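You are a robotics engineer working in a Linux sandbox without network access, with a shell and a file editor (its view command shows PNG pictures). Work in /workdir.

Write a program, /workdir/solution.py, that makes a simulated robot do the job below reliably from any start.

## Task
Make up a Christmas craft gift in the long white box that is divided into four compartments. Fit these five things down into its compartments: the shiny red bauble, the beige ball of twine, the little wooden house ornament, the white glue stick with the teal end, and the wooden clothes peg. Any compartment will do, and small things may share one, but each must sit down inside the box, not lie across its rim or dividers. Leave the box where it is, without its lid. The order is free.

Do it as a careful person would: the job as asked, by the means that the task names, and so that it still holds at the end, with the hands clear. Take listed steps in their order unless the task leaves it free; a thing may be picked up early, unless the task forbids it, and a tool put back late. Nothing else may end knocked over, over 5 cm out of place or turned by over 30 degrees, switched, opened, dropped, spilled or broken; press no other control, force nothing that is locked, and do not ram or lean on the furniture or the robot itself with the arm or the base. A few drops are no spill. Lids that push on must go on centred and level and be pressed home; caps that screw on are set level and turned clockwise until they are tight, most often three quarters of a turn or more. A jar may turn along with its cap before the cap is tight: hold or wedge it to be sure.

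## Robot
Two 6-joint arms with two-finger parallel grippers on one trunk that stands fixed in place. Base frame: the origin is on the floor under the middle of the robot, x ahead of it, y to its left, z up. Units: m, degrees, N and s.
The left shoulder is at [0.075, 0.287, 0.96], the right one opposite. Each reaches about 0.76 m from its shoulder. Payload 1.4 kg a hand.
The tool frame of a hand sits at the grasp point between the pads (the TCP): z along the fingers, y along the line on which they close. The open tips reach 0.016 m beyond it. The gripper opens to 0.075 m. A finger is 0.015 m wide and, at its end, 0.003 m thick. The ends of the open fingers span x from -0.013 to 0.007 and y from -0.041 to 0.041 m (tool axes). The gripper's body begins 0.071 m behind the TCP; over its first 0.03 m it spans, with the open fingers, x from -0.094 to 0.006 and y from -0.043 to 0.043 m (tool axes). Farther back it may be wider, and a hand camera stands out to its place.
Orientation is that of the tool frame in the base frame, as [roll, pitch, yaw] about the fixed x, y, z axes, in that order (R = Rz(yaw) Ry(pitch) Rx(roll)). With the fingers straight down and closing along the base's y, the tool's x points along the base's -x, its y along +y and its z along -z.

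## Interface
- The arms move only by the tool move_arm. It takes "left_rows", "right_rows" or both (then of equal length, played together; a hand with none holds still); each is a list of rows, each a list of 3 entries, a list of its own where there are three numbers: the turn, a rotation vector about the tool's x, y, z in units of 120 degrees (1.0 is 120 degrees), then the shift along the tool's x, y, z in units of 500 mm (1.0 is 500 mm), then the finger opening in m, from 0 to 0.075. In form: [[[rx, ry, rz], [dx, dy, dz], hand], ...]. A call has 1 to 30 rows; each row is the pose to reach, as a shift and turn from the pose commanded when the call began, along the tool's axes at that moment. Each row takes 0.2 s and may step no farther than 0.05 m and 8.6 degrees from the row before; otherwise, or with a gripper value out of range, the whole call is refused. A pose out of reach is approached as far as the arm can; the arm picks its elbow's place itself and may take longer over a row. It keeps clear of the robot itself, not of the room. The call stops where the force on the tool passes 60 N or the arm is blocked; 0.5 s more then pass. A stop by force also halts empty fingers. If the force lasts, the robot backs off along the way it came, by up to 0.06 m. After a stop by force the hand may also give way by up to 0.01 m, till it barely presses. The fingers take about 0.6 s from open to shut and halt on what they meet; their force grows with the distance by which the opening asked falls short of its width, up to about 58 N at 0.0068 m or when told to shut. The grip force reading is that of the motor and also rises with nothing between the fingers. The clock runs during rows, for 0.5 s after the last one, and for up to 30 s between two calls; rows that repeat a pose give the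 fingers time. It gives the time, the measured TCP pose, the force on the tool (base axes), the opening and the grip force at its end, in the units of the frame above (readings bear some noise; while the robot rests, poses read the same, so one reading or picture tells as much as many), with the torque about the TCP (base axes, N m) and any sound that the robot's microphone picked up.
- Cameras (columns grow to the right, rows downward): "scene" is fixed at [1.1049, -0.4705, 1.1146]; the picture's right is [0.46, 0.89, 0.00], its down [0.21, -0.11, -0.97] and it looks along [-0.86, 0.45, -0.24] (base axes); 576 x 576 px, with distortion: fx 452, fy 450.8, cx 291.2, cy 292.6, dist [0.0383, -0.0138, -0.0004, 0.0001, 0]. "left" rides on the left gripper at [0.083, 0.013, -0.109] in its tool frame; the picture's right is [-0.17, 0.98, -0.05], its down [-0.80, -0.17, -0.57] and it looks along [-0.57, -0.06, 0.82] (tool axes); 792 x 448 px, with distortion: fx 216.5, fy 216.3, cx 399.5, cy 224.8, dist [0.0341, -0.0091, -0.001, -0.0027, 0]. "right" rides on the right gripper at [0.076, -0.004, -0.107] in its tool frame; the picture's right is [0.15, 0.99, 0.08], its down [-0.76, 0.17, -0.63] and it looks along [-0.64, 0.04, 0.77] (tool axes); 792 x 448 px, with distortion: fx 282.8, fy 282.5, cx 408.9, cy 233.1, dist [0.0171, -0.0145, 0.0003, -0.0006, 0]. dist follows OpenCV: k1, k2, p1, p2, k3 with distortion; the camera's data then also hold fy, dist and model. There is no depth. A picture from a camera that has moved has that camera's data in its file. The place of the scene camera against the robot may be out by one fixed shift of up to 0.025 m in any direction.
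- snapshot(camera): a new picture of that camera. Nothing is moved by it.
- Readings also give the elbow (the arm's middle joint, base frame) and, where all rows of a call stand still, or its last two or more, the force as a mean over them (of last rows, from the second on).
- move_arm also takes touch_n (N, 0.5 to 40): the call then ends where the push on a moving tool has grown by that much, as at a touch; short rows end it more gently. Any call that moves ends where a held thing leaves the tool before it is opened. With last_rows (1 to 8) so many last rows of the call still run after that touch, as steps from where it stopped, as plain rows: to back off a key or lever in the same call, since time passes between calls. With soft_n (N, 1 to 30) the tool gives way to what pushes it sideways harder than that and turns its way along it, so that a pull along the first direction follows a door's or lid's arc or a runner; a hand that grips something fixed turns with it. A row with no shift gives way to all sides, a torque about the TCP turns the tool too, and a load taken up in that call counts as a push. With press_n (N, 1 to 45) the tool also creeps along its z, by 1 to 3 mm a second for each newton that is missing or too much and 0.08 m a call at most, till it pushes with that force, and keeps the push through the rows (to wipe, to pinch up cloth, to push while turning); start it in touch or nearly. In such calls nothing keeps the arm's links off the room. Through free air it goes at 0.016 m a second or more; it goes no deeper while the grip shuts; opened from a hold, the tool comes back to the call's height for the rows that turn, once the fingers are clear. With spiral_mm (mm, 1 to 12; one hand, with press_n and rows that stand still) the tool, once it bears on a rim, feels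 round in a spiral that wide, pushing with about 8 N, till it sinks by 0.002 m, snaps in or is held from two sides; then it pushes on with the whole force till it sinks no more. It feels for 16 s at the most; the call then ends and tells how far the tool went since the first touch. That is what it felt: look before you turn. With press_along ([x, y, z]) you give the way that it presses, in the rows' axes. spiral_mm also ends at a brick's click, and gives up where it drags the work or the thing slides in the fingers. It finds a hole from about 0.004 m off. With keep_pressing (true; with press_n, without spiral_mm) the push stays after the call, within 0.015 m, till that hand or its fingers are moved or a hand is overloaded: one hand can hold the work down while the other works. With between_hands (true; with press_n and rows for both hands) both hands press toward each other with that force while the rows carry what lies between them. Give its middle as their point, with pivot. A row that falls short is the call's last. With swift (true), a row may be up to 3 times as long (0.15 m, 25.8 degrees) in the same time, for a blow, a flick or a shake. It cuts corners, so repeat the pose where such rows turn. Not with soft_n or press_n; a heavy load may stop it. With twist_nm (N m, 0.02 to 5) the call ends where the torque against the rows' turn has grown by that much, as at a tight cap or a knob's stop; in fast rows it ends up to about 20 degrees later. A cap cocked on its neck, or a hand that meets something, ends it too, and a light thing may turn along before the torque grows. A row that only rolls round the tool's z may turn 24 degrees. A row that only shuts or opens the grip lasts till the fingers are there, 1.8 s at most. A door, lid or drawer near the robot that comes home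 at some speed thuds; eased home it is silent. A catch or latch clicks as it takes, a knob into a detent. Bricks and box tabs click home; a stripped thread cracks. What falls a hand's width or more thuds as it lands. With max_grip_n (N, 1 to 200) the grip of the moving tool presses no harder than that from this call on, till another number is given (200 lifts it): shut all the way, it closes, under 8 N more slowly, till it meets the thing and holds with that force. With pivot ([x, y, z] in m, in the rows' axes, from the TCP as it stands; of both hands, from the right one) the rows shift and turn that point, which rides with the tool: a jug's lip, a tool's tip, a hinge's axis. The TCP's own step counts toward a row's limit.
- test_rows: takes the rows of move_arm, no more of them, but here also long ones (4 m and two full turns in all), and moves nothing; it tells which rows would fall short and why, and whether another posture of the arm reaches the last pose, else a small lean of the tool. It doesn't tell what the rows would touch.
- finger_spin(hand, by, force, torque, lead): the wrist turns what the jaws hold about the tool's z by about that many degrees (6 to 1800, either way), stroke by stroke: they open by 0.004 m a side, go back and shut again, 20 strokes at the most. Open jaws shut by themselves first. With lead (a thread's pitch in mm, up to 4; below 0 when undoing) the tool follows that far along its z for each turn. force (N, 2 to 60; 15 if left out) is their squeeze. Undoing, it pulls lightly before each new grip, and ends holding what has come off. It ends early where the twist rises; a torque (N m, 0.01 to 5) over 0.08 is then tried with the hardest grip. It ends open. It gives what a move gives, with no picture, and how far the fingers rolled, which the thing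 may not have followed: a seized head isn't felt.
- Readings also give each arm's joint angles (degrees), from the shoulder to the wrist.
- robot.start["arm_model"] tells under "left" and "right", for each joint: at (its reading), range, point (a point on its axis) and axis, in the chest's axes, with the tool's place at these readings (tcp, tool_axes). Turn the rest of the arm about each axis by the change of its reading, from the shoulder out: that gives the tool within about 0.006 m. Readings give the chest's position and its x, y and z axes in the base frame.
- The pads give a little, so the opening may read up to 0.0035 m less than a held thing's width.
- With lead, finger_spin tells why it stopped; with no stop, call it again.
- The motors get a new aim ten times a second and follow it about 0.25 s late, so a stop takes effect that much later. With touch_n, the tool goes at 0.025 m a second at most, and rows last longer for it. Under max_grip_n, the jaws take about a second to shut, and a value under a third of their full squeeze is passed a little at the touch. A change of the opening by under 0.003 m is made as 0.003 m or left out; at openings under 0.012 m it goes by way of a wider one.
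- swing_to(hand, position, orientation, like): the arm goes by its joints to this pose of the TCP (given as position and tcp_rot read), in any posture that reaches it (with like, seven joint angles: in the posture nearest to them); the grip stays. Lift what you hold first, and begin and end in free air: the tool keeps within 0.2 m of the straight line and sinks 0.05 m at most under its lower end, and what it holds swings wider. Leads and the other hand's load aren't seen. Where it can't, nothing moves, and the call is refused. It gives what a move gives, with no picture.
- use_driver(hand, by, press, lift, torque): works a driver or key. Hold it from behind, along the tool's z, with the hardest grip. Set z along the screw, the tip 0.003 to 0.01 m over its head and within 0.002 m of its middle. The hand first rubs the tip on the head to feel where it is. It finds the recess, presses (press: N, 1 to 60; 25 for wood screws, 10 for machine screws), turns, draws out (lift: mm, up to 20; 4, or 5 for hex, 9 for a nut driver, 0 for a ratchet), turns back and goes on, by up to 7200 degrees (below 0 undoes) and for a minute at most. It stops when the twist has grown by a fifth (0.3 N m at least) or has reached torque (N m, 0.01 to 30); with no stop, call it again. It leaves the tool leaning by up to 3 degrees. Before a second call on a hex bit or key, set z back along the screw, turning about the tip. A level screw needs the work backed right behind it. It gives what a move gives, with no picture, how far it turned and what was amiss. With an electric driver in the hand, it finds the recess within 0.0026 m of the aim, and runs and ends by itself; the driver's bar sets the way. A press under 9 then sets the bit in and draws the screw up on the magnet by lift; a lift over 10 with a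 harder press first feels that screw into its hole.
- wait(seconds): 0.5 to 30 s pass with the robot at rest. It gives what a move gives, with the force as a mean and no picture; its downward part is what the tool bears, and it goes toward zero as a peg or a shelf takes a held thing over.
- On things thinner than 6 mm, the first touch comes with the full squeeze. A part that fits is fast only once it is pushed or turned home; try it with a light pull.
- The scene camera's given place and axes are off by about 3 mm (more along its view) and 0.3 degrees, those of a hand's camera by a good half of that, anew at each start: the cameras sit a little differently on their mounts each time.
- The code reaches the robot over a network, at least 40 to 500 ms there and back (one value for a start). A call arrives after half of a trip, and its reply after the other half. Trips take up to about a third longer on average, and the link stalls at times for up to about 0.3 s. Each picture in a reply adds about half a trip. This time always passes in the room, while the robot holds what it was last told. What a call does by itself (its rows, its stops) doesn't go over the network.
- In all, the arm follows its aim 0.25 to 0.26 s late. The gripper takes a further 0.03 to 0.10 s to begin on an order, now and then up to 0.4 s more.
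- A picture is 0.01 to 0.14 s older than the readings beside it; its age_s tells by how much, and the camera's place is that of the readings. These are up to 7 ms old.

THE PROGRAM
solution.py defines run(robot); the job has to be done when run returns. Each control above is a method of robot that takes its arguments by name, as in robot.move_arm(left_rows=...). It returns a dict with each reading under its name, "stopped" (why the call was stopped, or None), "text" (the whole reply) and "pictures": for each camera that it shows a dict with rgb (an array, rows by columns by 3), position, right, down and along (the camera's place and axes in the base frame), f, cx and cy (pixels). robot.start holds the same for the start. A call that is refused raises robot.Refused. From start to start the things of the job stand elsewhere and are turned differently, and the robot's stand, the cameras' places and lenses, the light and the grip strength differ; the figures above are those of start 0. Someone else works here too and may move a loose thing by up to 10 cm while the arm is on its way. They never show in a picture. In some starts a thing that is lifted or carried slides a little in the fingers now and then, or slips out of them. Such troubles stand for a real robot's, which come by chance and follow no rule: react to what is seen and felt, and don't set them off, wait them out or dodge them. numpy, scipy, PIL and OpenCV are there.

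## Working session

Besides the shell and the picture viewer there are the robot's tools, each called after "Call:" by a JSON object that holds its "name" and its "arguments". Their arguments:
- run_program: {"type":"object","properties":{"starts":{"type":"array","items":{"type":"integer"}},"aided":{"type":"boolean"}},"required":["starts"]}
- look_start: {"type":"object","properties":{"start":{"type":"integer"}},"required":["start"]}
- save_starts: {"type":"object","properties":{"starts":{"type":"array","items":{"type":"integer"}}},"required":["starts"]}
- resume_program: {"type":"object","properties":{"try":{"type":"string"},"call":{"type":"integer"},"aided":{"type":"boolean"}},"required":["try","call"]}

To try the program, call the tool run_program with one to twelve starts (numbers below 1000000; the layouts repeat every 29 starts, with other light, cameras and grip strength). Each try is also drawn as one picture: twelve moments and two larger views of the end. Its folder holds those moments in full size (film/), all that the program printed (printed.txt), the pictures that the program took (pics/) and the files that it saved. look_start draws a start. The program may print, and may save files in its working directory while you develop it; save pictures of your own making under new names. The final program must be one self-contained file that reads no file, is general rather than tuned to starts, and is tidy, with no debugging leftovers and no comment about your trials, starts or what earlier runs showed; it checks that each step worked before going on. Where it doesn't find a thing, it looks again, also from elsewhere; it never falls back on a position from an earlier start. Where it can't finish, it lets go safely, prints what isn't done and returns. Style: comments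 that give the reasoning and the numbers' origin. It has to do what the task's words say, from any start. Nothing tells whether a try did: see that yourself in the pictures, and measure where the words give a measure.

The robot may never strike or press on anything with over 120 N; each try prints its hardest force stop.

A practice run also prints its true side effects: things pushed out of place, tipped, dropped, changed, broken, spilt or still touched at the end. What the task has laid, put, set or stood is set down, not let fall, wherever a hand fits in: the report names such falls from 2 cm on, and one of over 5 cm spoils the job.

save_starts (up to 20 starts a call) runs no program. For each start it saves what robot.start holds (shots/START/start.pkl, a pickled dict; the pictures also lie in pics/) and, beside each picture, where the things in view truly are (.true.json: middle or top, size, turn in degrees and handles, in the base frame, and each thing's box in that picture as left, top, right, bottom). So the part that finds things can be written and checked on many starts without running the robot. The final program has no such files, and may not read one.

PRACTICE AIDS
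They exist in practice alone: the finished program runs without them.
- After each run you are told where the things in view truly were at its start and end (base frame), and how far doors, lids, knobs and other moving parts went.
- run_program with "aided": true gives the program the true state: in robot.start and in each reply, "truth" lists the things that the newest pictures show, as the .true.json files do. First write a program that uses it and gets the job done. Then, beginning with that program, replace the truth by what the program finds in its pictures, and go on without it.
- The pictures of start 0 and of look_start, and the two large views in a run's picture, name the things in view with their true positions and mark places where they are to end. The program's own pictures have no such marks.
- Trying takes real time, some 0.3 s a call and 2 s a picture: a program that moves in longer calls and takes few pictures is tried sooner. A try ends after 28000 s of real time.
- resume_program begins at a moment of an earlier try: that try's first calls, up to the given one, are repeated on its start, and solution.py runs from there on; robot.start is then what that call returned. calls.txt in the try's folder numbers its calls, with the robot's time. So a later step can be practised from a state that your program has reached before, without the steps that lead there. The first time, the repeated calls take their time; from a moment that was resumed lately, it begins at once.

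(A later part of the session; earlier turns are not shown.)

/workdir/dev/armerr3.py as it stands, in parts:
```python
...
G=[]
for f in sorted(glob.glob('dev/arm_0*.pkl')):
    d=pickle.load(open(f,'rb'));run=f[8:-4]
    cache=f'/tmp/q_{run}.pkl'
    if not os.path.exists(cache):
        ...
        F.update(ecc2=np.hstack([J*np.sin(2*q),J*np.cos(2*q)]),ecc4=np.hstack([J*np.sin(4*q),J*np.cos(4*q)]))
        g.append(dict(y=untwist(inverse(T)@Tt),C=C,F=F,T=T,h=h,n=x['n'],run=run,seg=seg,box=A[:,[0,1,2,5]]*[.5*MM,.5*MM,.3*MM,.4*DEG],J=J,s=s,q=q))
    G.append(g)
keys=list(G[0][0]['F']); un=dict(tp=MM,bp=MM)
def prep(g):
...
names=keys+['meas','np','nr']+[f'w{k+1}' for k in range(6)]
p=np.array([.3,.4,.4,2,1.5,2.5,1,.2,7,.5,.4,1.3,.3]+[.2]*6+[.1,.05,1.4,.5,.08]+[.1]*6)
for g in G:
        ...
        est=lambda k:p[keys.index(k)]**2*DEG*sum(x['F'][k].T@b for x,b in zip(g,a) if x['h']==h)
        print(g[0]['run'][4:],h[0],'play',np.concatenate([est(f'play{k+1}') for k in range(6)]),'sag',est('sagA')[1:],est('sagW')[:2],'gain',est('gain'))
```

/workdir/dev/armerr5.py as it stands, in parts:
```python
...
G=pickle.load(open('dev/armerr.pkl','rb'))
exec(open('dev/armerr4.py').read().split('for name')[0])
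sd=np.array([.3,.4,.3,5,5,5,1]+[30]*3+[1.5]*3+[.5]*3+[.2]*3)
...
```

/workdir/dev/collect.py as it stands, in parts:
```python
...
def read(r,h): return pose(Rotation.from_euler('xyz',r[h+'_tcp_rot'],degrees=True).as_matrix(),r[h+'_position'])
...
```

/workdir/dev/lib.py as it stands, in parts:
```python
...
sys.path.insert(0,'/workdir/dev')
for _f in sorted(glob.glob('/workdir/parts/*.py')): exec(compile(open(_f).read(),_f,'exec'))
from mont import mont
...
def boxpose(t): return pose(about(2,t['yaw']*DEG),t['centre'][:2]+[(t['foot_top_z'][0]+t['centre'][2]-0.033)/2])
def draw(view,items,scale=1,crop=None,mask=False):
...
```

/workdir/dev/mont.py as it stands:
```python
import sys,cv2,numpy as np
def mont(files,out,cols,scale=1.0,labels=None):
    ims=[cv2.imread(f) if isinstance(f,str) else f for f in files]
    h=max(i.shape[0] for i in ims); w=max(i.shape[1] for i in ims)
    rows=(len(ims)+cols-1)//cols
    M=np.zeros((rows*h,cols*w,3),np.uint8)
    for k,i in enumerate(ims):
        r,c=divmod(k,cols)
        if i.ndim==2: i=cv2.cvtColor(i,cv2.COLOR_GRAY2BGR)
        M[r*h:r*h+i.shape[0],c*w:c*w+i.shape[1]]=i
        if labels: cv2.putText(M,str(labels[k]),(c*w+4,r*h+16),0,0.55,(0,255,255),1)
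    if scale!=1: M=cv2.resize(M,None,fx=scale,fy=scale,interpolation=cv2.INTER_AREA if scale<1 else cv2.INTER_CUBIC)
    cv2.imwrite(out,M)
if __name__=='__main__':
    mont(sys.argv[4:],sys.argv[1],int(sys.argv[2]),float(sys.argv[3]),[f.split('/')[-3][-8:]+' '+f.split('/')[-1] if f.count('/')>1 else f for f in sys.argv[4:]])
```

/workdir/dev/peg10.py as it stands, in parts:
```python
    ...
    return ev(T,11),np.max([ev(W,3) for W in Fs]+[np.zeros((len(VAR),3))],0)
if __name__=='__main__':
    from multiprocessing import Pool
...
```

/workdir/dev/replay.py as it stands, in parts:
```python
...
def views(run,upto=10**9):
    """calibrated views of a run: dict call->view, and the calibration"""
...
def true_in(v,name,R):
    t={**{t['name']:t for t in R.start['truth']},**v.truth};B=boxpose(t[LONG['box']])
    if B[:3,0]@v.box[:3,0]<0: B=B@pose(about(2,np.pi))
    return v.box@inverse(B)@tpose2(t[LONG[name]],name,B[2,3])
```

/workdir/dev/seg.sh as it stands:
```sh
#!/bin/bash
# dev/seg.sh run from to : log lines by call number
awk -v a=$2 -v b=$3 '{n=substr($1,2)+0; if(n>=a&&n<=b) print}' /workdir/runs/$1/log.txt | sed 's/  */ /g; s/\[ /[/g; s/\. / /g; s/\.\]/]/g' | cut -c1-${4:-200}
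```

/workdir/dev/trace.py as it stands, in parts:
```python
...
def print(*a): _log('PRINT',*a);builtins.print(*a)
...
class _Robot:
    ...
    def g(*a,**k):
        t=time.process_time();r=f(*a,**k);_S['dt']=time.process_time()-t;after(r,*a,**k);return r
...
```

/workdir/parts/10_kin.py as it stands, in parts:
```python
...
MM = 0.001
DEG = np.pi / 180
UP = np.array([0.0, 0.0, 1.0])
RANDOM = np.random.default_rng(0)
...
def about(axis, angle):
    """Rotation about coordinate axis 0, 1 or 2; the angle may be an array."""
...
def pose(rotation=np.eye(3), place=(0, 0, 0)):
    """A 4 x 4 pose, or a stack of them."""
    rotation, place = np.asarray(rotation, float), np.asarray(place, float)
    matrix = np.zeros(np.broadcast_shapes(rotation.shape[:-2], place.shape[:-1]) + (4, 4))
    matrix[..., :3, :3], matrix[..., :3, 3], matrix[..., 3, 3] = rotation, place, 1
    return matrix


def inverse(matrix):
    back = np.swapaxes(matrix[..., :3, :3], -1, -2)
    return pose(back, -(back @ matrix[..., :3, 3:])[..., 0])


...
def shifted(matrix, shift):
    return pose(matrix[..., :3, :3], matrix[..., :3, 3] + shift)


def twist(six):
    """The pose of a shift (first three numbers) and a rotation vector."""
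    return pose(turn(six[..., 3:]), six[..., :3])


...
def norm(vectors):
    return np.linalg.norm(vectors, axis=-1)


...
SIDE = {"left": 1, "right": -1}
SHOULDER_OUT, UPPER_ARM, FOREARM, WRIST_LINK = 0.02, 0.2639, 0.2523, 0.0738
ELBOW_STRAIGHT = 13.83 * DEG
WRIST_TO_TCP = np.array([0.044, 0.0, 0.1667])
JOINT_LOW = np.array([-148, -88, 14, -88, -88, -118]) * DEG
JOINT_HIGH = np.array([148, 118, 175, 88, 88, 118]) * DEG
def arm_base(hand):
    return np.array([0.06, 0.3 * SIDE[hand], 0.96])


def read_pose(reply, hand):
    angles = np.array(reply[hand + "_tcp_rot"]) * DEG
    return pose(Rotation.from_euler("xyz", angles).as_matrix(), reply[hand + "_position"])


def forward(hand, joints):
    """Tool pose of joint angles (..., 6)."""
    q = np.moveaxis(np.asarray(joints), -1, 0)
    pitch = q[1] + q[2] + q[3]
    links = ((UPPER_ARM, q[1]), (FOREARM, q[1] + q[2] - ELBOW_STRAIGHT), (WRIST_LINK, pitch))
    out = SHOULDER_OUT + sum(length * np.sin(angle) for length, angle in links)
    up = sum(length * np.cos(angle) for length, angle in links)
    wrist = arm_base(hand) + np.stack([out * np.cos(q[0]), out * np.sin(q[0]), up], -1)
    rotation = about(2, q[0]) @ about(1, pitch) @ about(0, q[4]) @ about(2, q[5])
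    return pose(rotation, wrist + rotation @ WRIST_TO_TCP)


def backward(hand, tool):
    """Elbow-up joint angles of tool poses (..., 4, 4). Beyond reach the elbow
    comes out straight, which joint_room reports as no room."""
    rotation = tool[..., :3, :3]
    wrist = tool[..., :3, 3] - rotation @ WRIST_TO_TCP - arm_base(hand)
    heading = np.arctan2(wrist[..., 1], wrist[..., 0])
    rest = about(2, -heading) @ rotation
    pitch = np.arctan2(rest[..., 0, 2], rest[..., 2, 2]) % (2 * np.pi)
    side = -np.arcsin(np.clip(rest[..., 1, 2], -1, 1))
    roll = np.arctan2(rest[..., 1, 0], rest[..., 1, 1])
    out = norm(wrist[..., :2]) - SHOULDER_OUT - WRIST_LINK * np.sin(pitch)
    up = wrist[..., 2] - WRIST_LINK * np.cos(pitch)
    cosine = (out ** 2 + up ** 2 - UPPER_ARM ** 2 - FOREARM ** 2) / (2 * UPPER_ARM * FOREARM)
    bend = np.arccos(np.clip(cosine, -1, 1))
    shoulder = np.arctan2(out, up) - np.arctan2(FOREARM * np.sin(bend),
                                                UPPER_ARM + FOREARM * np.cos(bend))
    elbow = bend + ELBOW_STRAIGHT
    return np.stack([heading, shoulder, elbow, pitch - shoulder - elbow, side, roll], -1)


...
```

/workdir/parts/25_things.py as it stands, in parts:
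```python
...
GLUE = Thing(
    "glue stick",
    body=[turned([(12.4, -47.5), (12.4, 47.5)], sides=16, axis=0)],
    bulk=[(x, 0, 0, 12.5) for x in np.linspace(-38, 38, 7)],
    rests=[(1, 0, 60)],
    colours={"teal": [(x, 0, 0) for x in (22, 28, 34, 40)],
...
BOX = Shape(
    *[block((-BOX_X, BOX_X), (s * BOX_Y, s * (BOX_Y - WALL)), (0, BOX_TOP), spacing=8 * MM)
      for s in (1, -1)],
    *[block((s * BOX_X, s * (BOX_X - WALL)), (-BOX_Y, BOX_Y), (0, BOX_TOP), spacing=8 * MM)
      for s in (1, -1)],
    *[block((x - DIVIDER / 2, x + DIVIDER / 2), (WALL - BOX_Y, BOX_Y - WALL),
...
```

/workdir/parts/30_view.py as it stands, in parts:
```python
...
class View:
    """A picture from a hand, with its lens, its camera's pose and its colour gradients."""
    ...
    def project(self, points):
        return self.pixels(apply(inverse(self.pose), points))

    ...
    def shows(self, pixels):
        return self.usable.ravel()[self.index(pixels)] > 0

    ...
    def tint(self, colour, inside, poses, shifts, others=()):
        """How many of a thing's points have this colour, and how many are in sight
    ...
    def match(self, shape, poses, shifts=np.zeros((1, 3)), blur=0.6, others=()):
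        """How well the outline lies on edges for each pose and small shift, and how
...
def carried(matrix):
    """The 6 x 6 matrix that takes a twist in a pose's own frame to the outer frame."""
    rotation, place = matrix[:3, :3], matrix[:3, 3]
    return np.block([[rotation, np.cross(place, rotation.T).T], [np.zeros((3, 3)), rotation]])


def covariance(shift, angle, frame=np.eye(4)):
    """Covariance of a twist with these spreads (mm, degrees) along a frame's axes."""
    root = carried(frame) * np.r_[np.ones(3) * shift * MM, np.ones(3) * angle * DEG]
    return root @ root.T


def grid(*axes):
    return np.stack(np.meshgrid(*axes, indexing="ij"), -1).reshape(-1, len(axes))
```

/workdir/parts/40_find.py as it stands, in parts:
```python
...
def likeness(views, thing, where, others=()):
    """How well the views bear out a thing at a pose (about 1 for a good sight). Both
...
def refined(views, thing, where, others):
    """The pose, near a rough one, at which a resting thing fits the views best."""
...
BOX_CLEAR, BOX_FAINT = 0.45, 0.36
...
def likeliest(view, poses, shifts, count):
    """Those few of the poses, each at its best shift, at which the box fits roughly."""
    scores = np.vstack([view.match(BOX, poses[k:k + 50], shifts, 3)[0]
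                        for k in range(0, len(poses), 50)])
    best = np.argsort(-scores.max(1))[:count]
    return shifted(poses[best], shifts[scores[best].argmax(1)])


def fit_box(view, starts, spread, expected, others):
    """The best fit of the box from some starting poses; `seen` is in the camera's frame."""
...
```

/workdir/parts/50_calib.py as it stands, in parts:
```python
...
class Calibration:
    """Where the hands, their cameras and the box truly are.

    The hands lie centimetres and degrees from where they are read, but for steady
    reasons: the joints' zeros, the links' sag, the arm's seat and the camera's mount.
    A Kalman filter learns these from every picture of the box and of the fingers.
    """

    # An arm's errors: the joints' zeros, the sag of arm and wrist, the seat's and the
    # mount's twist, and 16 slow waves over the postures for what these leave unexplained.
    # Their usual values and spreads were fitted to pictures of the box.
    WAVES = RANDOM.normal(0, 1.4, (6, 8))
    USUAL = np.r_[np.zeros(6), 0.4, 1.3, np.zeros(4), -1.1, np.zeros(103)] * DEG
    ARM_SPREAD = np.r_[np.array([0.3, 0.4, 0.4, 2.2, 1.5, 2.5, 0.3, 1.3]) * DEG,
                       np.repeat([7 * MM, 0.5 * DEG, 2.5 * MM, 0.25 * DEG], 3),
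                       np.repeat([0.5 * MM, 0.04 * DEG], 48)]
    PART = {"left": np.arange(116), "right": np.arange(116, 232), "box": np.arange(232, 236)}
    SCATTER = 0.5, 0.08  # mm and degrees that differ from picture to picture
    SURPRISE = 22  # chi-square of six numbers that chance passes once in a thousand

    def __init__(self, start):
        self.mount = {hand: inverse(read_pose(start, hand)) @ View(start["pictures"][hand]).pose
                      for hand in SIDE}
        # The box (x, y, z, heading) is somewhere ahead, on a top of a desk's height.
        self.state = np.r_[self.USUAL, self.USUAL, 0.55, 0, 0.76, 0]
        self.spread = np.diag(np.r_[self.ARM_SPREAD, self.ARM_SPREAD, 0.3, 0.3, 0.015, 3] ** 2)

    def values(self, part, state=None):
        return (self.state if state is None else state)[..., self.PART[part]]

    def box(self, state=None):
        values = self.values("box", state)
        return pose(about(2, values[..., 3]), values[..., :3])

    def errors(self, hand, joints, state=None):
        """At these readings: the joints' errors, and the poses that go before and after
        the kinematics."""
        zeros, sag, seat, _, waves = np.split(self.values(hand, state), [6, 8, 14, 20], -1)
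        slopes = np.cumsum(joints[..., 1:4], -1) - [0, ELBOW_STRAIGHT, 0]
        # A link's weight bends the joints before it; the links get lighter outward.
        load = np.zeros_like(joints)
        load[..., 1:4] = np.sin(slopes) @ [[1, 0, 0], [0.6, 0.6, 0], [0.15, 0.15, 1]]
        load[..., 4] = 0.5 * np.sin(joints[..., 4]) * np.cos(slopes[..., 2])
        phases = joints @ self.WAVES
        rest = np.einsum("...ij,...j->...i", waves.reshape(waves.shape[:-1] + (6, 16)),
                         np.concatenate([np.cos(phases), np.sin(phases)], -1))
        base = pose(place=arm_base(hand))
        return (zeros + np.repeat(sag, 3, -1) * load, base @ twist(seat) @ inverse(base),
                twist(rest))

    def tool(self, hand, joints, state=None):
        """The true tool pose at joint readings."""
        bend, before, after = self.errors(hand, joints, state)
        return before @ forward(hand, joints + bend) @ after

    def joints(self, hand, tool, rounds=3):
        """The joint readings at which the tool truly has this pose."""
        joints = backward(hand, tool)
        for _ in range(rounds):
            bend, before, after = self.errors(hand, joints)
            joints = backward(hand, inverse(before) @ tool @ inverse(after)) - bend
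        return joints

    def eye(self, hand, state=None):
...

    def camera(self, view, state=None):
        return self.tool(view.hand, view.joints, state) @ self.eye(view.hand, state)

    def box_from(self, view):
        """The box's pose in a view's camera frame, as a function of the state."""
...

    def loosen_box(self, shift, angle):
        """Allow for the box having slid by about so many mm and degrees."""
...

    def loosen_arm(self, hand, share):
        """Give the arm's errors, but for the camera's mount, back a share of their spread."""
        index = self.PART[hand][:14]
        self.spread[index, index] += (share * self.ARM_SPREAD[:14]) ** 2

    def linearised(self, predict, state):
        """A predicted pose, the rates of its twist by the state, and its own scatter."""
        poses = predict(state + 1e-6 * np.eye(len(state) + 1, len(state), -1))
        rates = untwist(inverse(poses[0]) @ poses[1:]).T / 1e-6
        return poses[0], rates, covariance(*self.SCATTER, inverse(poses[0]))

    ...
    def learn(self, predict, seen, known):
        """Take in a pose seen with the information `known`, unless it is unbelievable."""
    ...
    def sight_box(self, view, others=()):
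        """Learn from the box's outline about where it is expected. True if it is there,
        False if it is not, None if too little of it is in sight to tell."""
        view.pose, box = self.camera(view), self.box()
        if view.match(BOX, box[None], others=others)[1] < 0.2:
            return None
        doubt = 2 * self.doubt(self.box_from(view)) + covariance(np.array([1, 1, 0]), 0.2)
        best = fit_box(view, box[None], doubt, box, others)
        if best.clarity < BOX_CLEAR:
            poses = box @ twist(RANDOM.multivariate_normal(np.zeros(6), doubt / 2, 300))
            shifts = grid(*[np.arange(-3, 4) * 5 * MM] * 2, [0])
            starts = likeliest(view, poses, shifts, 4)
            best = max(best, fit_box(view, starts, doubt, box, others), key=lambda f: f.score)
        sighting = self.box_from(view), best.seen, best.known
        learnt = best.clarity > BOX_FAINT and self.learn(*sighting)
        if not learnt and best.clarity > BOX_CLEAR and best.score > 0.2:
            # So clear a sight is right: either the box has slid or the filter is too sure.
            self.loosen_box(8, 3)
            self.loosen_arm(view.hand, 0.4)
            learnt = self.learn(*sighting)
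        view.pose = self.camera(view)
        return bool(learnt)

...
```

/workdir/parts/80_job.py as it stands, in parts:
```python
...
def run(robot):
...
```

```bash
cd /workdir && grep start11 /tmp/a1.txt | sed 's/  */ /g; s/\. / /g' | awk '$2>194 && $2<324'; grep "start1 " /tmp/a1.txt | sed 's/  */ /g; s/\. / /g' | awk '($2>190 && $2<260) || $2<40'
```

```text
start11 196 r 0.54 0.22 q [ 14 20 94 57 3 -20.] err [-0.7 -1.1 2.3] [-0.3 -0.5 -0.8] gap 75
start11 220 r 0.50 0.16 q [20 63 44 32 23 50.] err [-3.6 2 -2 ] [-0.7 -1 0.3] gap 54
start11 225 r 0.45 0.17 q [19 70 28 47 16 56.] err [ 1.6 -4.8 0.3] [ 0.5 0.2 -0 ] gap 54
start11 228 r 0.45 0.20 q [10 11 84 83 0 3.] err [-1.8 0.8 -0.7] [-0 -0.1 -0.3] gap 54
start11 230 r 0.42 0.34 q [ 9 39 47 86 -0 -3.] err [-4.9 -4 -1.1] [-0.4 0.3 -0.9] gap 54
start11 232 r 0.34 0.24 q [32 39 49 86 -1 34.] err [-4.8 -0.4 3.6] [-0.5 -0.2 -0.4] gap 54
start11 239 r 0.45 0.16 q [20 71 27 43 19 54.] err [ 0.7 -7.7 1.4] [0.5 0.1 0.3] gap 54
start11 242 r 0.47 0.21 q [11 10 86 82 0 4.] err [-1.3 1.1 -1 ] [ 0 0.1 -0.2] gap 54
start11 244 r 0.39 0.30 q [ 9 38 50 85 0 -3.] err [1.1 8.4 2.8] [ 0.7 -0.6 0.2] gap 54
start11 246 r 0.28 0.20 q [32 39 48 86 -1 34.] err [-0.2 -1.7 4.9] [-1.1 -1.1 0 ] gap 54
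start11 251 r 0.47 0.16 q [20 71 26 44 19 55.] err [ 1.7 -6.7 0.6] [0.4 0.1 0.1] gap 54
start11 254 r 0.49 0.21 q [11 11 86 82 0 3.] err [-0.6 1.2 -0.2] [ 0.2 -0 -0.2] gap 54
start11 256 r 0.39 0.30 q [ 9 38 50 84 0 -3.] err [0.7 7.8 3.6] [ 0.7 -0.5 0.2] gap 54
start11 258 r 0.32 0.22 q [32 38 50 86 -1 35.] err [-6.9 0.1 0.4] [-0.3 0.1 -0.4] gap 54
start11 265 r 0.47 0.16 q [20 70 27 46 23 56.] err [ 2.1 -5.2 0.4] [0.4 0.1 0 ] gap 54
start11 268 r 0.46 0.20 q [11 11 85 82 0 3.] err [-1.5 -0.9 -1.2] [-0.1 0.2 -0.2] gap 54
start11 270 r 0.40 0.31 q [ 9 39 49 85 0 -3.] err [0.2 6.4 3.1] [ 0.5 -0.5 0 ] gap 54
start11 272 r 0.32 0.23 q [32 39 49 86 -1 34.] err [-7.5 1 -0 ] [ 0.1 0.5 -0.6] gap 54
start11 277 r 0.48 0.16 q [20 69 30 41 20 53.] err [ 2.6 -3.9 -0.2] [0.2 0.1 0 ] gap 54
start11 280 r 0.44 0.20 q [10 11 84 83 0 3.] err [-1.3 0 0.7] [ 0 -0.1 -0.3] gap 54
start11 282 r 0.39 0.32 q [10 39 47 86 0 -3.] err [-3.7 -1.7 -1.1] [-0.1 0.2 -0.7] gap 54
start11 284 r 0.31 0.21 q [32 39 49 86 -1 34.] err [-3.5 -0 4.8] [-0.3 -0.4 -0.4] gap 54
start11 301 r 0.54 0.31 q [ 9 34 71 73 0 2.] err [ 1.3 1.5 -0.1] [ 0.2 -0.2 -0.1] gap 75
start11 303 r 0.46 0.16 q [ 12 18 97 54 1 -30.] err [-1.3 4 2.8] [ 0.4 -0.1 0.7] gap 75
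start1 3 l 0.51 0.45 q [-10 11 84 85 0 -1.] err [-4.7 -0.1 -3.1] [-0.1 1.2 0.2] gap 75
start1 5 l 0.49 0.49 q [-9 39 48 88 0 5.] err [ 1 -0.2 0 ] [-0 -0.2 -0 ] gap 75
start1 7 l 0.47 0.47 q [-31 35 55 85 1 -31.] err [-0.2 0.4 -0.1] [ 0.1 0 -0 ] gap 75
start1 10 r 0.46 0.38 q [10 11 84 86 -0 -0.] err [0 0.7 2.7] [-0.1 -0.3 -0 ] gap 75
start1 12 r 0.53 0.52 q [ 9 38 49 87 -0 -6.] err [-0.3 0.2 0.7] [-0.1 0.1 -0.1] gap 75
start1 14 r 0.48 0.47 q [31 36 53 86 -1 31.] err [ 0.1 0.2 -0.8] [ 0.2 -0 0.1] gap 75
start1 17 l 0.43 0.26 q [18 27 67 80 -0 4.] err [ 1 -12.3 0.2] [0.1 0.2 1.4] gap 75
start1 19 l 0.44 0.10 q [ -7 47 39 77 1 -12.] err [ 2.9 1.2 -0.1] [ 0.3 -1.2 0.1] gap 75
start1 21 l 0.47 0.16 q [-33 53 27 86 1 2.] err [-0.2 -2.1 0.9] [ 0.1 -0 -0.1] gap 75
start1 28 r 0.48 0.42 q [34 50 32 83 -3 -5.] err [-1.8 -3.9 -0.3] [-0.4 -0.1 0.3] gap 75
start1 31 l 0.44 0.28 q [30 6 99 78 0 -5.] err [-2.1 -0.8 -1.2] [-0.1 0.4 0.1] gap 75
start1 33 l 0.51 0.45 q [-37 15 89 80 1 17.] err [-1.1 4.7 -3.6] [ 1.2 0.6 -0 ] gap 75
start1 35 l 0.52 0.48 q [-23 34 60 84 1 42.] err [-4.8 3.4 -0.6] [1.5 1.2 0.1] gap 75
start1 196 l 0.39 0.32 q [-10 36 81 65 14 85.] err [ 1.9 -0.1 -1 ] [-0.5 0.2 -0.2] gap 61
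start1 212 l 0.44 0.44 q [-11 46 48 87 1 -4.] err [-0 -0.3 1 ] [ 0.3 -0.2 0.2] gap 75
start1 214 l 0.55 0.42 q [ 4 64 27 79 40 67.] err [-1.2 3.1 7.4] [0.8 0.4 0.4] gap 75
start1 219 l 0.54 0.21 q [-5 67 27 67 38 54.] err [ 0.3 1.8 -0.6] [0.1 0.3 0.3] gap 69
start1 232 l 0.42 0.22 q [-5 68 45 48 38 53.] err [-0.3 -3.4 -5.4] [-0.8 -0.3 -0.1] gap 48
start1 240 l 0.53 0.15 q [-24 40 79 50 45 65.] err [-0.1 -3.1 -6.3] [-0.8 -0.2 -0.5] gap 48
start1 243 l 0.31 0.29 q [-9 10 85 86 1 -5.] err [ 4.4 -1.5 -3.8] [-0.4 -1 -1.1] gap 48
start1 245 l 0.46 0.47 q [-8 37 50 88 1 1.] err [ 4.1 2.5 -1.2] [ 0.6 -1.2 -1 ] gap 48
start1 247 l 0.40 0.40 q [-29 35 54 87 2 -35.] err [ 0.9 -1.4 -1.1] [-0.6 -0.3 -0 ] gap 48
start1 252 l 0.48 0.16 q [-31 23 111 7 21 27.] err [ 1.8 0.8 -1.6] [-0.4 -0.1 -0.2] gap 48
```

```bash
cd /workdir && python - <<'E'
s=open('dev/armerr3.py').read()
s=s.replace("        g.append(dict(y=","""        Rm=T[:3,:3];gt=Rm[2];t5=np.sin(q[4])*np.cos(q[1:4].sum())
        ax5=J[3:,4];com=np.array([0,0,1.])
        fr=lambda R_,p_:carried(inverse(T)@pose(R_,p_))
        wr=T[:3,3]-Rm@WRIST_TO_TCP;R4=about(2,q[0])@about(1,q[1:4].sum());R5=R4@about(0,q[4]);R3=about(2,q[0])@about(1,q[1:3].sum());R2=about(2,q[0])@about(1,q[1]);R1=about(2,q[0])
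        F.update(sg5=J[:,4:5]*np.tanh(t5/.05),sag6=J[:,5:]*gt[1],sg6=J[:,5:]*np.tanh(gt[1]/.1),sg4=J[:,3:4]*np.tanh(a[2]/.05),
           p5=fr(R5,wr)[:,:3],r5=fr(R5,wr)[:,3:],p4=fr(R4,wr)[:,:3],r4=fr(R4,wr)[:,3:],p3=fr(R3,wr)[:,:3],r3=fr(R3,wr)[:,3:],p2=fr(R2,wr)[:,:3],r2=fr(R2,arm_base(h))[:,3:],p1=fr(R1,wr)[:,:3],r1=fr(R1,arm_base(h))[:,3:])
        g.append(dict(y=""")
s=s.replace("[.1,.05,1.4,.5,.08]","[.1,.05]+[.2]*4+[1,.2]*5+[1.4,.5,.08]").replace("un=dict(tp=MM,bp=MM)","un=dict(tp=MM,bp=MM,p1=MM,p2=MM,p3=MM,p4=MM,p5=MM)").replace("z[i]<20","z[i]<30")
s=s.replace("'play',np.concatenate([est(f'play{k+1}') for k in range(6)]),","'sg',np.concatenate([est(k) for k in ('sg4','sg5','sg6','sag6')]),").replace(",'gain',est('gain'))",",'p4',est('p4')*MM/DEG,'p5',est('p5')*MM/DEG,'tp',est('tp')*MM/DEG)")
open('dev/armerr4.py','w').write(s)
E
python dev/armerr4.py .3
```

```text
drop 011_start1 33 47
drop 011_start11 118 569
drop 011_start11 61 140
drop 011_start11 220 32
drop 011_start11 155 32
drop 011_start4 103 71
0.3 -18472 284 {'j1': 0.0, 'j2': 0.0, 'j3': 0.0, 'j4': 2.26, 'j5': 1.33, 'j6': 2.26, 'tp': 0.64, 'tr': 0.06, 'bp': 5.55, 'br': 0.73, 'sagA': 0.52, 'sagW': 0.84, 'gain': 0.08, 'play1': 0.1, 'play2': 0.02, 'play3': 0.0, 'play4': 0.01, 'play5': 0.02, 'play6': 0.03, 'ecc2': 0.0, 'ecc4': 0.06, 'sg5': 0.08, 'sag6': 0.02, 'sg6': 0.05, 'sg4': 0.13, 'p5': 0.01, 'r5': 0.0, 'p4': 0.98, 'r4': 0.42, 'p3': 1.71, 'r3': 0.12, 'p2': 2.56, 'r2': 0.17, 'p1': 0.0, 'r1': 0.0, 'meas': 1.3, 'np': 0.53, 'nr': 0.06, 'w1': 0.06, 'w2': 0.04, 'w3': 0.0, 'w4': 0.05, 'w5': 0.0, 'w6': 0.0}
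start1 l sg [ 0.08 -0.03 -0.02  0.  ] sag [0.43 0.11] [0.39 1.01] p4 [-0.01 -0.47  0.11] p5 [-0. -0.  0.] tp [0.2  0.67 0.23]
start1 r sg [ 0.15  0.06 -0.01 -0.  ] sag [0.49 0.16] [0.74 0.09] p4 [-0.02  0.26 -0.25] p5 [-0. -0. -0.] tp [ 0.2  -0.11 -0.26]
start11 l sg [ 0.11  0.03 -0.03 -0.  ] sag [0.28 0.22] [0.62 0.38] p4 [ 0.28 -0.14 -0.32] p5 [ 0. -0. -0.] tp [ 0.76 -0.32 -0.1 ]
start11 r sg [ 0.06  0.08 -0.02 -0.  ] sag [ 0.75 -0.11] [0.65 0.3 ] p4 [ 0.01  0.33 -1.61] p5 [ 0.  0. -0.] tp [ 0.03 -0.63 -0.97]
start2 l sg [ 0.09  0.02 -0.   -0.  ] sag [0.31 0.13] [0.25 0.07] p4 [0.24 0.09 0.06] p5 [0. 0. 0.] tp [0.29 0.31 0.03]
start2 r sg [ 0.01  0.06 -0.03 -0.  ] sag [0.5  0.36] [0.32 0.23] p4 [ 0.42  0.04 -0.2 ] p5 [ 0. -0. -0.] tp [ 0.47 -0.43 -0.1 ]
start3 l sg [ 0.12  0.02 -0.01 -0.  ] sag [0.59 0.21] [0.39 0.08] p4 [-0.11  0.03 -0.08] p5 [-0.  0. -0.] tp [ 0.49  0.15 -0.1 ]
start3 r sg [ 0.04  0.01 -0.01 -0.  ] sag [0.36 0.09] [0.32 0.04] p4 [0.01 0.11 0.07] p5 [0. 0. 0.] tp [-0.12 -0.16  0.03]
start4 l sg [ 0.04  0.03 -0.01 -0.  ] sag [0.41 0.18] [0.73 0.23] p4 [-0.06 -0.17  0.07] p5 [-0. -0.  0.] tp [0.53 0.37 0.16]
start4 r sg [ 0.03  0.02 -0.06 -0.  ] sag [ 0.37 -0.26] [1.   1.09] p4 [0.07 0.06 1.14] p5 [0. 0. 0.] tp [0.45 0.46 0.18]
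start5 l sg [ 0.12  0.03 -0.02 -0.  ] sag [0.84 0.15] [1.43 0.1 ] p4 [-0.25  0.13 -0.13] p5 [-0.  0. -0.] tp [-0.3  -0.04 -0.06]
start5 r sg [-0.01  0.04 -0.   -0.  ] sag [0.5  0.12] [0.04 0.23] p4 [-0.17  0.03 -0.11] p5 [-0. -0. -0.] tp [ 0.98  0.52 -0.08]
start6 l sg [ 0.22  0.09 -0.03 -0.  ] sag [0.68 0.35] [0.3  0.36] p4 [ 0.68 -0.36 -0.09] p5 [ 0. -0.  0.] tp [0.98 0.12 0.02]
start6 r sg [ 0.01  0.01 -0.01 -0.  ] sag [ 0.31 -0.02] [0.87 0.88] p4 [0.37 0.06 0.35] p5 [0. 0. 0.] tp [ 0.37 -0.1   0.14]
start7 l sg [0.01 0.04 0.   0.  ] sag [ 0.31 -0.09] [0.64 0.98] p4 [ 0.12  0.04 -1.08] p5 [ 0. -0. -0.] tp [ 0.46  0.08 -0.14]
start7 r sg [-0.01  0.02  0.03 -0.  ] sag [0.41 0.16] [0.71 0.44] p4 [ 0.31  0.1  -1.43] p5 [ 0.  0. -0.] tp [ 0.77 -0.61 -0.52]
```

```bash
cd /workdir && cp -r parts /tmp/parts_011 && cat > dev/t_cal.py <<'E'
import os,sys
if len(sys.argv)>1 and sys.argv[1]=='old':
    exec(open('/workdir/dev/lib.py').read().replace('/workdir/parts','/tmp/parts_011'));OLD=True
else:
    from lib import *;OLD=False
BAD={('011_start1',33),('011_start11',118),('011_start11',61),('011_start11',155),('011_start4',103)}
def test(play=.1,fade=0,box=(0,0)):
    E=[];rej=0
    for f in sorted(glob.glob('dev/arm_0*.pkl')):
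        d=pickle.load(open(f,'rb'));run=f[8:-4];Q=pickle.load(open(f'/tmp/q_{run}.pkl','rb'));S={h:np.zeros(6) for h in SIDE};last=Q[0];H=[]
        for q in Q:
            if q:
                for h in SIDE: S[h]=np.clip(S[h]+(q[h]-last[h])/(.25*DEG),-1,1)
                last=q
            H.append(dict(S))
        st=pickle.load(open(f"shots/{run.split('start')[1]}/start.pkl",'rb'));cal=Calibration(st)
        for h in SIDE:
            for _ in range(2): cal.learn(lambda s:inverse(cal.eye(h,s)),inverse(d['eye'][h]),np.linalg.inv(covariance(.3,.3)))
        lt=None;k=0
        for x in d['D']:
            score,clar,seen,known=x['fit']
            if clar<.45 or score<.15 or (run,x['n']) in BAD: continue
            class v: hand=x['h'];joints=x['q']-[play*DEG*H[x['n']][x['h']][0],0,0,0,0,0]
            key=(tuple(x['tb']['centre']),x['tb']['yaw'])
            if key!=lt: cal.loosen_box(3,1)
            moved=key!=lt;lt=key
            if (cal.camera(v)@seen)[:3,0]@cal.box()[:3,0]<0: seen=seen@pose(about(2,np.pi));A=carried(pose(about(2,np.pi)));known=A@known@A.T
            def err():
                T=cal.tool(v.hand,v.joints);return (cal.box()@inverse(seen)@inverse(cal.eye(v.hand))-T)[:3,3]/MM
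            e=err();cal.loosen_arm(v.hand,fade);cal.loosen_box(*box)
            if not cal.learn(cal.box_from(v),seen,known):
                rej+=1;cal.loosen_box(8,3);cal.loosen_arm(v.hand,.4);cal.learn(cal.box_from(v),seen,known)
            if x['n']>14 and not moved: E.append(np.r_[e,err(),(cal.box()[2,3]-boxpose(x['tb'])[2,3])/MM])
    E=np.array(E);print(play,fade,box,len(E),'rej',rej,'rms',np.sqrt((E**2).mean(0)),'p95',np.percentile(norm(E[:,:3]),[50,90,98]),np.percentile(norm(E[:,3:6]),[50,90,98]))
if __name__=='__main__':
    test(0);test(.1);test(.1,.03);test(.1,0,(.5,.1));test(.1,.06)
E
python dev/t_cal.py old
python - <<'E'
import re
p='/workdir/parts/10_kin.py';s=open(p).read()
a=s.index('def forward(');b=s.index('def backward(')
s=s[:a]+'''def forward(hand, joints, flaws=np.zeros((7, 6))):
    """Tool pose of joint angles (..., 6). `flaws` are twists of the base and of each link."""
    base, *links = np.moveaxis(twist(flaws.reshape(-1, 6)).reshape(*flaws.shape[:-1], 4, 4), -3, 0)
    tool = shifted(base, arm_base(hand))
    for (axis, length), flaw, angle in zip(LINKS, links, np.moveaxis(joints, -1, 0)):
        tool = tool @ pose(about(axis, angle)) @ (flaw @ pose(place=length))
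    return tool


'''+s[b:]
s=s.replace('''JOINT_LOW =''','''# Each joint's axis, and the way from it to the next one.
LINKS = [(2, (SHOULDER_OUT, 0, 0)), (1, UPPER_ARM * UP),
         (1, about(1, -ELBOW_STRAIGHT) @ UP * FOREARM), (1, WRIST_LINK * UP),
         (0, (0, 0, 0)), (2, WRIST_TO_TCP)]
JOINT_LOW =''',1)
open(p,'w').write(s)
p='/workdir/parts/50_calib.py';s=open(p).read()
a=s.index('    The hands lie centimetres');b=s.index('    def camera(')
s=s[:a]+'''    The hands lie centimetres and degrees from where they are read, but for steady
    reasons: each link sits a little askew and sags, and so does the camera's mount.
    A Kalman filter learns these flaws from every picture of the box and of the fingers.
    """

    # An arm's flaws: the twists (mm, degrees) of its base, its six links and the camera's
    # mount, and the sag of joints 2 to 5. Their spreads were fitted to pictures of the box.
    ARM_SPREAD = np.r_[np.ravel(np.repeat([MM, DEG], 3) * [
        (6, 6, 6, 0.7, 0.7, 0.7), (0.5, 0.5, 0.5, 0.1, 0.1, 0.1), (2, 2, 2, 0.2, 0.3, 0.2),
        (2, 2, 2, 0.2, 0.3, 0.2), (1, 1, 1, 0.4, 2.3, 0.4), (0.5, 0.5, 0.5, 1.4, 0.1, 0.1),
        (0.7, 0.7, 0.7, 0.1, 0.1, 2.4), (2.5, 2.5, 2.5, 0.25, 0.25, 0.25)]),
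        np.array([0.25, 0.25, 0.5, 0.6]) * DEG]
    USUAL = np.r_[np.zeros(4), -1.1, np.zeros(43), 0.5, 0.15, 0.9, 0.8] * DEG
    PART = {"left": np.arange(52), "right": np.arange(52, 104), "box": np.arange(104, 108)}
    SCATTER = 0.7, 0.1  # mm and degrees that differ from picture to picture
    SURPRISE = 22  # chi-square of six numbers that chance passes once in a thousand

    def __init__(self, start):
        self.mount = {hand: inverse(read_pose(start, hand)) @ View(start["pictures"][hand]).pose
                      for hand in SIDE}
        # The box (x, y, z, heading) is somewhere ahead, on a top of a desk's height.
        self.state = np.r_[self.USUAL, self.USUAL, 0.55, 0, 0.76, 0]
        self.spread = np.diag(np.r_[self.ARM_SPREAD, self.ARM_SPREAD, 0.3, 0.3, 0.015, 3] ** 2)

    def values(self, part, state=None):
        return (self.state if state is None else state)[..., self.PART[part]]

    def box(self, state=None):
        values = self.values("box", state)
        return pose(about(2, values[..., 3]), values[..., :3])

    def tool(self, hand, joints, state=None):
        """The true tool pose at joint readings."""
        flaws, _, sag = np.split(self.values(hand, state), [42, 48], -1)
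        slopes = np.cumsum(joints[..., 1:4], -1) - [0, ELBOW_STRAIGHT, 0]
        # A link's weight bends the joints before it; the links get lighter outward.
        load = np.concatenate([np.sin(slopes) @ [[1, 0, 0], [0.6, 0.6, 0], [0.15, 0.15, 1]],
                               0.5 * np.sin(joints[..., 4:5]) * np.cos(slopes[..., 2:])], -1)
        return forward(hand, joints + (sag * load) @ np.eye(4, 6, 1),
                       flaws.reshape(*flaws.shape[:-1], 7, 6))

    def joints(self, hand, tool, rounds=3):
        """The joint readings at which the tool truly has this pose."""
        joints = backward(hand, tool)
        for _ in range(rounds):
            joints = backward(hand, tool @ inverse(self.tool(hand, joints)) @ forward(hand, joints))
        return joints

    def eye(self, hand, state=None):
        """The camera's pose in the tool's frame."""
        return self.mount[hand] @ twist(self.values(hand, state)[..., 42:48])

'''+s[b:]
a=s.index('    def loosen_arm');b=s.index('    def linearised')
s=s[:a]+'''    def loosen_arm(self, hand, share):
        """Give the flaws of the arm's base and links back a share of their spread."""
        index = self.PART[hand][:42]
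        self.spread[index, index] += (share * self.ARM_SPREAD[:42]) ** 2

'''+s[b:]
open(p,'w').write(s)
E
python dev/t_cal.py
```

```text
0 0 (0, 0) 214 rej 12 rms [2.17 2.19 1.63 1.01 0.98 0.95 6.4 ] p95 [2.24 5.5  8.35] [0.96 3.03 4.44]
0.1 0 (0, 0) 214 rej 11 rms [2.03 1.93 1.58 1.   0.97 0.94 5.8 ] p95 [1.96 5.33 8.37] [0.85 3.12 4.71]
0.1 0.03 (0, 0) 214 rej 10 rms [1.91 1.88 1.55 0.9  0.98 0.88 5.85] p95 [1.93 5.03 7.85] [0.71 2.72 4.61]
0.1 0 (0.5, 0.1) 214 rej 10 rms [2.   1.92 1.55 0.9  0.91 0.9  5.7 ] p95 [1.89 5.2  8.65] [0.78 2.68 4.54]
0.1 0.06 (0, 0) 214 rej 8 rms [1.9  1.84 1.55 0.87 0.9  0.85 5.95] p95 [1.92 5.02 7.85] [0.63 2.47 4.43]
0 0 (0, 0) 214 rej 12 rms [1.98 2.11 1.51 0.94 1.1  0.93 5.83] p95 [2.09 5.13 8.4 ] [1.08 2.66 4.51]
0.1 0 (0, 0) 214 rej 11 rms [1.92 1.87 1.52 0.95 1.09 0.96 5.81] p95 [1.91 4.93 8.07] [1.02 2.68 4.71]
0.1 0.03 (0, 0) 214 rej 10 rms [1.88 1.84 1.5  0.89 1.05 0.9  5.8 ] p95 [1.88 4.84 7.93] [0.87 2.4  4.59]
0.1 0 (0.5, 0.1) 214 rej 10 rms [1.94 1.87 1.5  0.83 0.97 0.94 5.61] p95 [1.95 5.06 8.09] [0.89 2.58 4.54]
0.1 0.06 (0, 0) 214 rej 6 rms [1.91 1.81 1.48 0.94 0.99 0.83 5.83] p95 [1.81 4.49 8.03] [0.79 2.3  4.94]
```

```bash
cd /workdir && sed -i 's/^            if x\[.n.\]>14 and not moved: E.append/            if V and x["n"]>14 and (norm(e)>5.5 or norm(err())>3): print(run[4:],x["n"],v.hand[0],(v.joints\/DEG).round(),e.round(1),err().round(1),f"{score:.2f} {clar:.2f}",moved*"moved",rej)\n&/; s/^def test(play=.1,fade=0,box=(0,0)):/def test(play=.1,fade=0,box=(0,0),V=0):/' dev/t_cal.py && cd dev && python -c "
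import os;os.chdir('..');import sys;sys.path.insert(0,'dev')
from t_cal import *
test(.1,.05,V=1)" | sed 's/  */ /g; s/\. / /g'
```

```text
start1 35 l [-23 34 60 84 1 42.] [ 6.9 -1.1 1.8] [ 1.4 -0.3 0.5] 0.48 0.52 2
start1 44 r [24 58 29 84 -3 11.] [-10.1 3.4 0.5] [-0.3 0.1 0.3] 0.35 0.45 2
start1 152 l [-47 57 78 -3 -5 -9.] [-1.8 -1.1 5.3] [ 1.3 0 -0.3] 0.17 0.48 2
start1 214 l [ 4 64 27 79 40 67.] [ 4.9 -3.9 -4.1] [ 0.2 -0.2 -0.8] 0.42 0.55 moved 2
start1 240 l [-24 40 79 50 45 65.] [-0.6 5.5 1.7] [-0 0.1 0.1] 0.15 0.53 3
start11 126 r [21 70 25 52 -7 3.] [-5.6 -8.6 -5.2] [-0 -0.1 -0.1] 0.43 0.50 4
start11 157 l [-9 38 49 87 -0 6.] [3.4 4.5 0.2] [1.5 1.1 0.1] 0.38 0.52 4
start11 164 r [10 40 46 86 -0 -2.] [1.4 5.3 2.8] [0.5 3.2 2.2] 0.46 0.54 4
start11 166 r [32 39 48 86 -1 34.] [ 2.6 -3.7 3.7] [ 1.5 -2.6 3.1] 0.36 0.49 4
start11 183 l [ 28 6 100 75 -1 -1.] [ 8.9 1.5 -2.6] [ 6.1 1.8 -1.5] 0.25 0.52 4
start11 185 l [-39 16 87 77 1 21.] [ 0.1 3 -2.6] [ 0.1 2.5 -2.5] 0.19 0.54 4
start11 190 r [-29 5 101 72 1 3.] [-4.3 2.2 -0.3] [-3.1 1.9 0.1] 0.36 0.48 4
start11 225 r [19 70 28 47 16 56.] [-3.2 -3.5 -3.1] [-0 -0 -0.1] 0.17 0.45 5
start11 303 r [ 12 18 97 54 1 -30.] [-2.7 5.1 -3.3] [-2.2 5 -2.7] 0.16 0.46 5
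start4 23 r [-17 25 69 75 2 -6.] [-2.2 4.2 -2.9] [-1.6 2.3 -2 ] 0.23 0.48 5
start4 119 r [37 41 58 80 1 2.] [6.4 7 0 ] [0.3 0.5 0.1] 0.45 0.47 moved 5
start4 133 r [11 11 84 84 1 2.] [-2.9 4.2 -2.8] [-3.2 3.5 -2.2] 0.35 0.50 5
start6 113 r [22 61 21 74 -1 4.] [ 5.9 -1.3 0.6] [ 0.3 -0.1 0.2] 0.49 0.54 moved 5
start6 140 l [-50 79 34 18 3 -31.] [ 3.1 -2.2 0.5] [ 2.7 -1.9 -0.1] 0.25 0.65 5
start6 147 l [-27 75 23 33 -3 -15.] [ 3.5 -2.8 -6.4] [ 0 -0 -0.1] 0.31 0.50 6
start6 201 l [-9 12 84 87 1 -2.] [4.8 6.2 1.7] [2.7 4.1 1.4] 0.16 0.54 6
start6 203 l [-8 35 54 85 1 4.] [-5.8 -1.9 2.5] [-3.9 -1.9 1.3] 0.36 0.58 6
start6 229 l [ 29 5 100 77 1 -4.] [ 9.1 6.1 -0.9] [ 5.6 4.6 -0.1] 0.40 0.50 6
start6 288 r [25 61 31 50 -1 4.] [-6.1 -4.9 -0.5] [-0.2 -0.4 -0.1] 0.24 0.50 moved 6
start7 139 l [ 5 29 83 55 26 69.] [ 4.5 -3.2 -0.8] [ 1.6 -1.8 -0.8] 0.31 0.50 6
start7 226 l [-9 55 30 84 -1 1.] [-10.8 2.1 -1.5] [-0.5 0 -0.6] 0.40 0.48 moved 6
0.1 0.05 (0, 0) 214 rej 6 rms [1.91 1.8 1.47 0.96 1.01 0.85 5.82] p95 [1.86 4.47 7.98] [0.83 2.4 4.97]
```

```bash
cd /workdir && python - <<'E'
p='/workdir/parts/50_calib.py';s=open(p).read()
a=s.index('        doubt = 2 * self.doubt(self.box_from(view))');b=s.index('            # So clear a sight')
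s=s[:a]+'''        self.loosen_arm(view.hand, 0.05)  # the flaws are not all there is: old pictures fade
        doubt = 2 * self.doubt(self.box_from(view)) + covariance(np.array([1, 1, 0]), 0.2)
        best = fit_box(view, box[None], doubt, box, others)
        if best.clarity < BOX_CLEAR:
            doubt += covariance(5, 0.5)
            poses = box @ twist(RANDOM.multivariate_normal(np.zeros(6), doubt / 2, 300))
            starts = likeliest(view, poses, grid(*[np.arange(-3, 4) * 5 * MM] * 2, [0]), 5)
            farther = fit_box(view, starts, doubt, box, others)
            best = farther if farther.score > 1.15 * best.score else best
        sighting = self.box_from(view), best.seen, best.known
        learnt = best.clarity > BOX_FAINT and self.learn(*sighting)
        if not learnt and best.clarity > BOX_CLEAR and best.score > 0.12:
'''+s[b:]
open(p,'w').write(s)
E
dev/seg.sh 011_start3 0 400 200 | grep 'glue\|PRINT'; ls runs/011_start3/pics | head -5
```

```text
[14 31s] find glue stick [7, 5, 3, 14, 12, 10] () -> 0.49 None 7s
[28 91s] find glue stick [21, 19, 17, 28, 26, 24] () -> 0.46 None 7s
[42 126s] find glue stick [35, 33, 31, 42, 40, 38] () -> 0.31 None 7s
[220 438s] PRINT Not done: the glue stick is not in the box.
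000_left.json
000_left.png
000_right.json
000_right.png
000_scene.json
```

```bash
cd /workdir && cat > dev/g1.py <<'E'
from replay import *
V,cal,R=views('011_start3',42)
ims=[];lab=[]
for n,v in V.items():
    v.pose=cal.camera(v);v.box=cal.box();T=true_in(v,'glue',R);oth=[(BOX,cal.box())]
    px=v.project(T[None,:3,3])[0]
    if not v.shows(px): print(n,'out');continue
    W=refined([v],GLUE,T,oth);sh=grid(*[np.arange(-2,3)*MM]*2,[0])
    f,s=v.match(GLUE.body,W[None],sh,.8,oth)
    tt=[ (lambda a:a[0].max()/(a[1].max()+.01))(v.tint(c,p,W[None],sh,oth)) for c,p in GLUE.colours.items()]
    print(n,T[:3,3]/MM,f'd {norm((T-v.pose)[:3,3]):.2f} form {f.max()/GLUE.outline:.2f} seen {s.mean():.2f} col',np.round(tt,2),f'lik {likeness([v],GLUE,W,oth):.2f}',(W-T)[:3,3]/MM)
    ims.append(draw(v,[(GLUE.body,W,(0,255,0))],2,(px,60)));lab.append(n)
mont(ims,'/tmp/m.png',5,1,lab)
E
python dev/g1.py
```

```text
3 [ 627.22 -190.25  785.85] d 0.69 form 1.03 seen 0.63 col [0. 1.] lik 0.00 [ 1.73 -2.    0.28]
5 [ 627.22 -190.25  785.85] d 0.61 form 1.45 seen 1.00 col [0.13 0.96] lik 0.06 [ 0.74 -1.98  0.4 ]
7 [ 627.22 -190.25  785.85] d 0.53 form 1.51 seen 0.95 col [0.13 0.99] lik 0.19 [ 1.13 -2.93  0.41]
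10 [ 627.22 -190.25  785.85] d 0.53 form 1.50 seen 1.00 col [0.3 1. ] lik 0.51 [-1.33  1.09 -0.24]
12 [ 627.22 -190.25  785.85] d 0.42 form 1.40 seen 1.00 col [0.49 1.  ] lik 0.84 [-0.35 -0.97 -0.13]
14 out
17 out
19 [ 627.22 -190.25  785.85] d 0.54 form 1.19 seen 1.00 col [0.21 1.  ] lik 0.24 [-2.07 -1.22  1.04]
21 [ 627.22 -190.25  785.85] d 0.47 form 1.46 seen 1.00 col [0.13 1.  ] lik 0.18 [-0.45 -2.95  0.31]
24 [ 627.22 -190.25  785.85] d 0.49 form 1.18 seen 1.00 col [0.45 1.  ] lik 0.58 [-0.12  1.94  0.09]
26 [ 627.22 -190.25  785.85] d 0.34 form 1.37 seen 1.00 col [0.43 1.  ] lik 0.67 [-0.82  0.83 -0.  ]
28 [ 627.22 -190.25  785.85] d 0.38 form 1.37 seen 1.00 col [0.37 1.  ] lik 0.56 [-1.53  0.6   0.16]
31 out
33 out
35 [ 627.22 -190.25  785.85] d 0.57 form 1.40 seen 1.00 col [0.  0.9] lik 0.00 [ 0.88 -1.65  0.19]
38 [ 627.22 -190.25  785.85] d 0.56 form 1.34 seen 1.00 col [0.15 1.  ] lik 0.18 [1.6  1.71 0.31]
40 [ 627.22 -190.25  785.85] d 0.48 form 1.34 seen 1.00 col [0.26 0.99] lik 0.35 [-2.53  0.98 -0.35]
42 [ 627.22 -190.25  785.85] d 0.38 form 1.34 seen 1.00 col [0.36 1.  ] lik 0.49 [-1.06 -0.33 -0.02]
```

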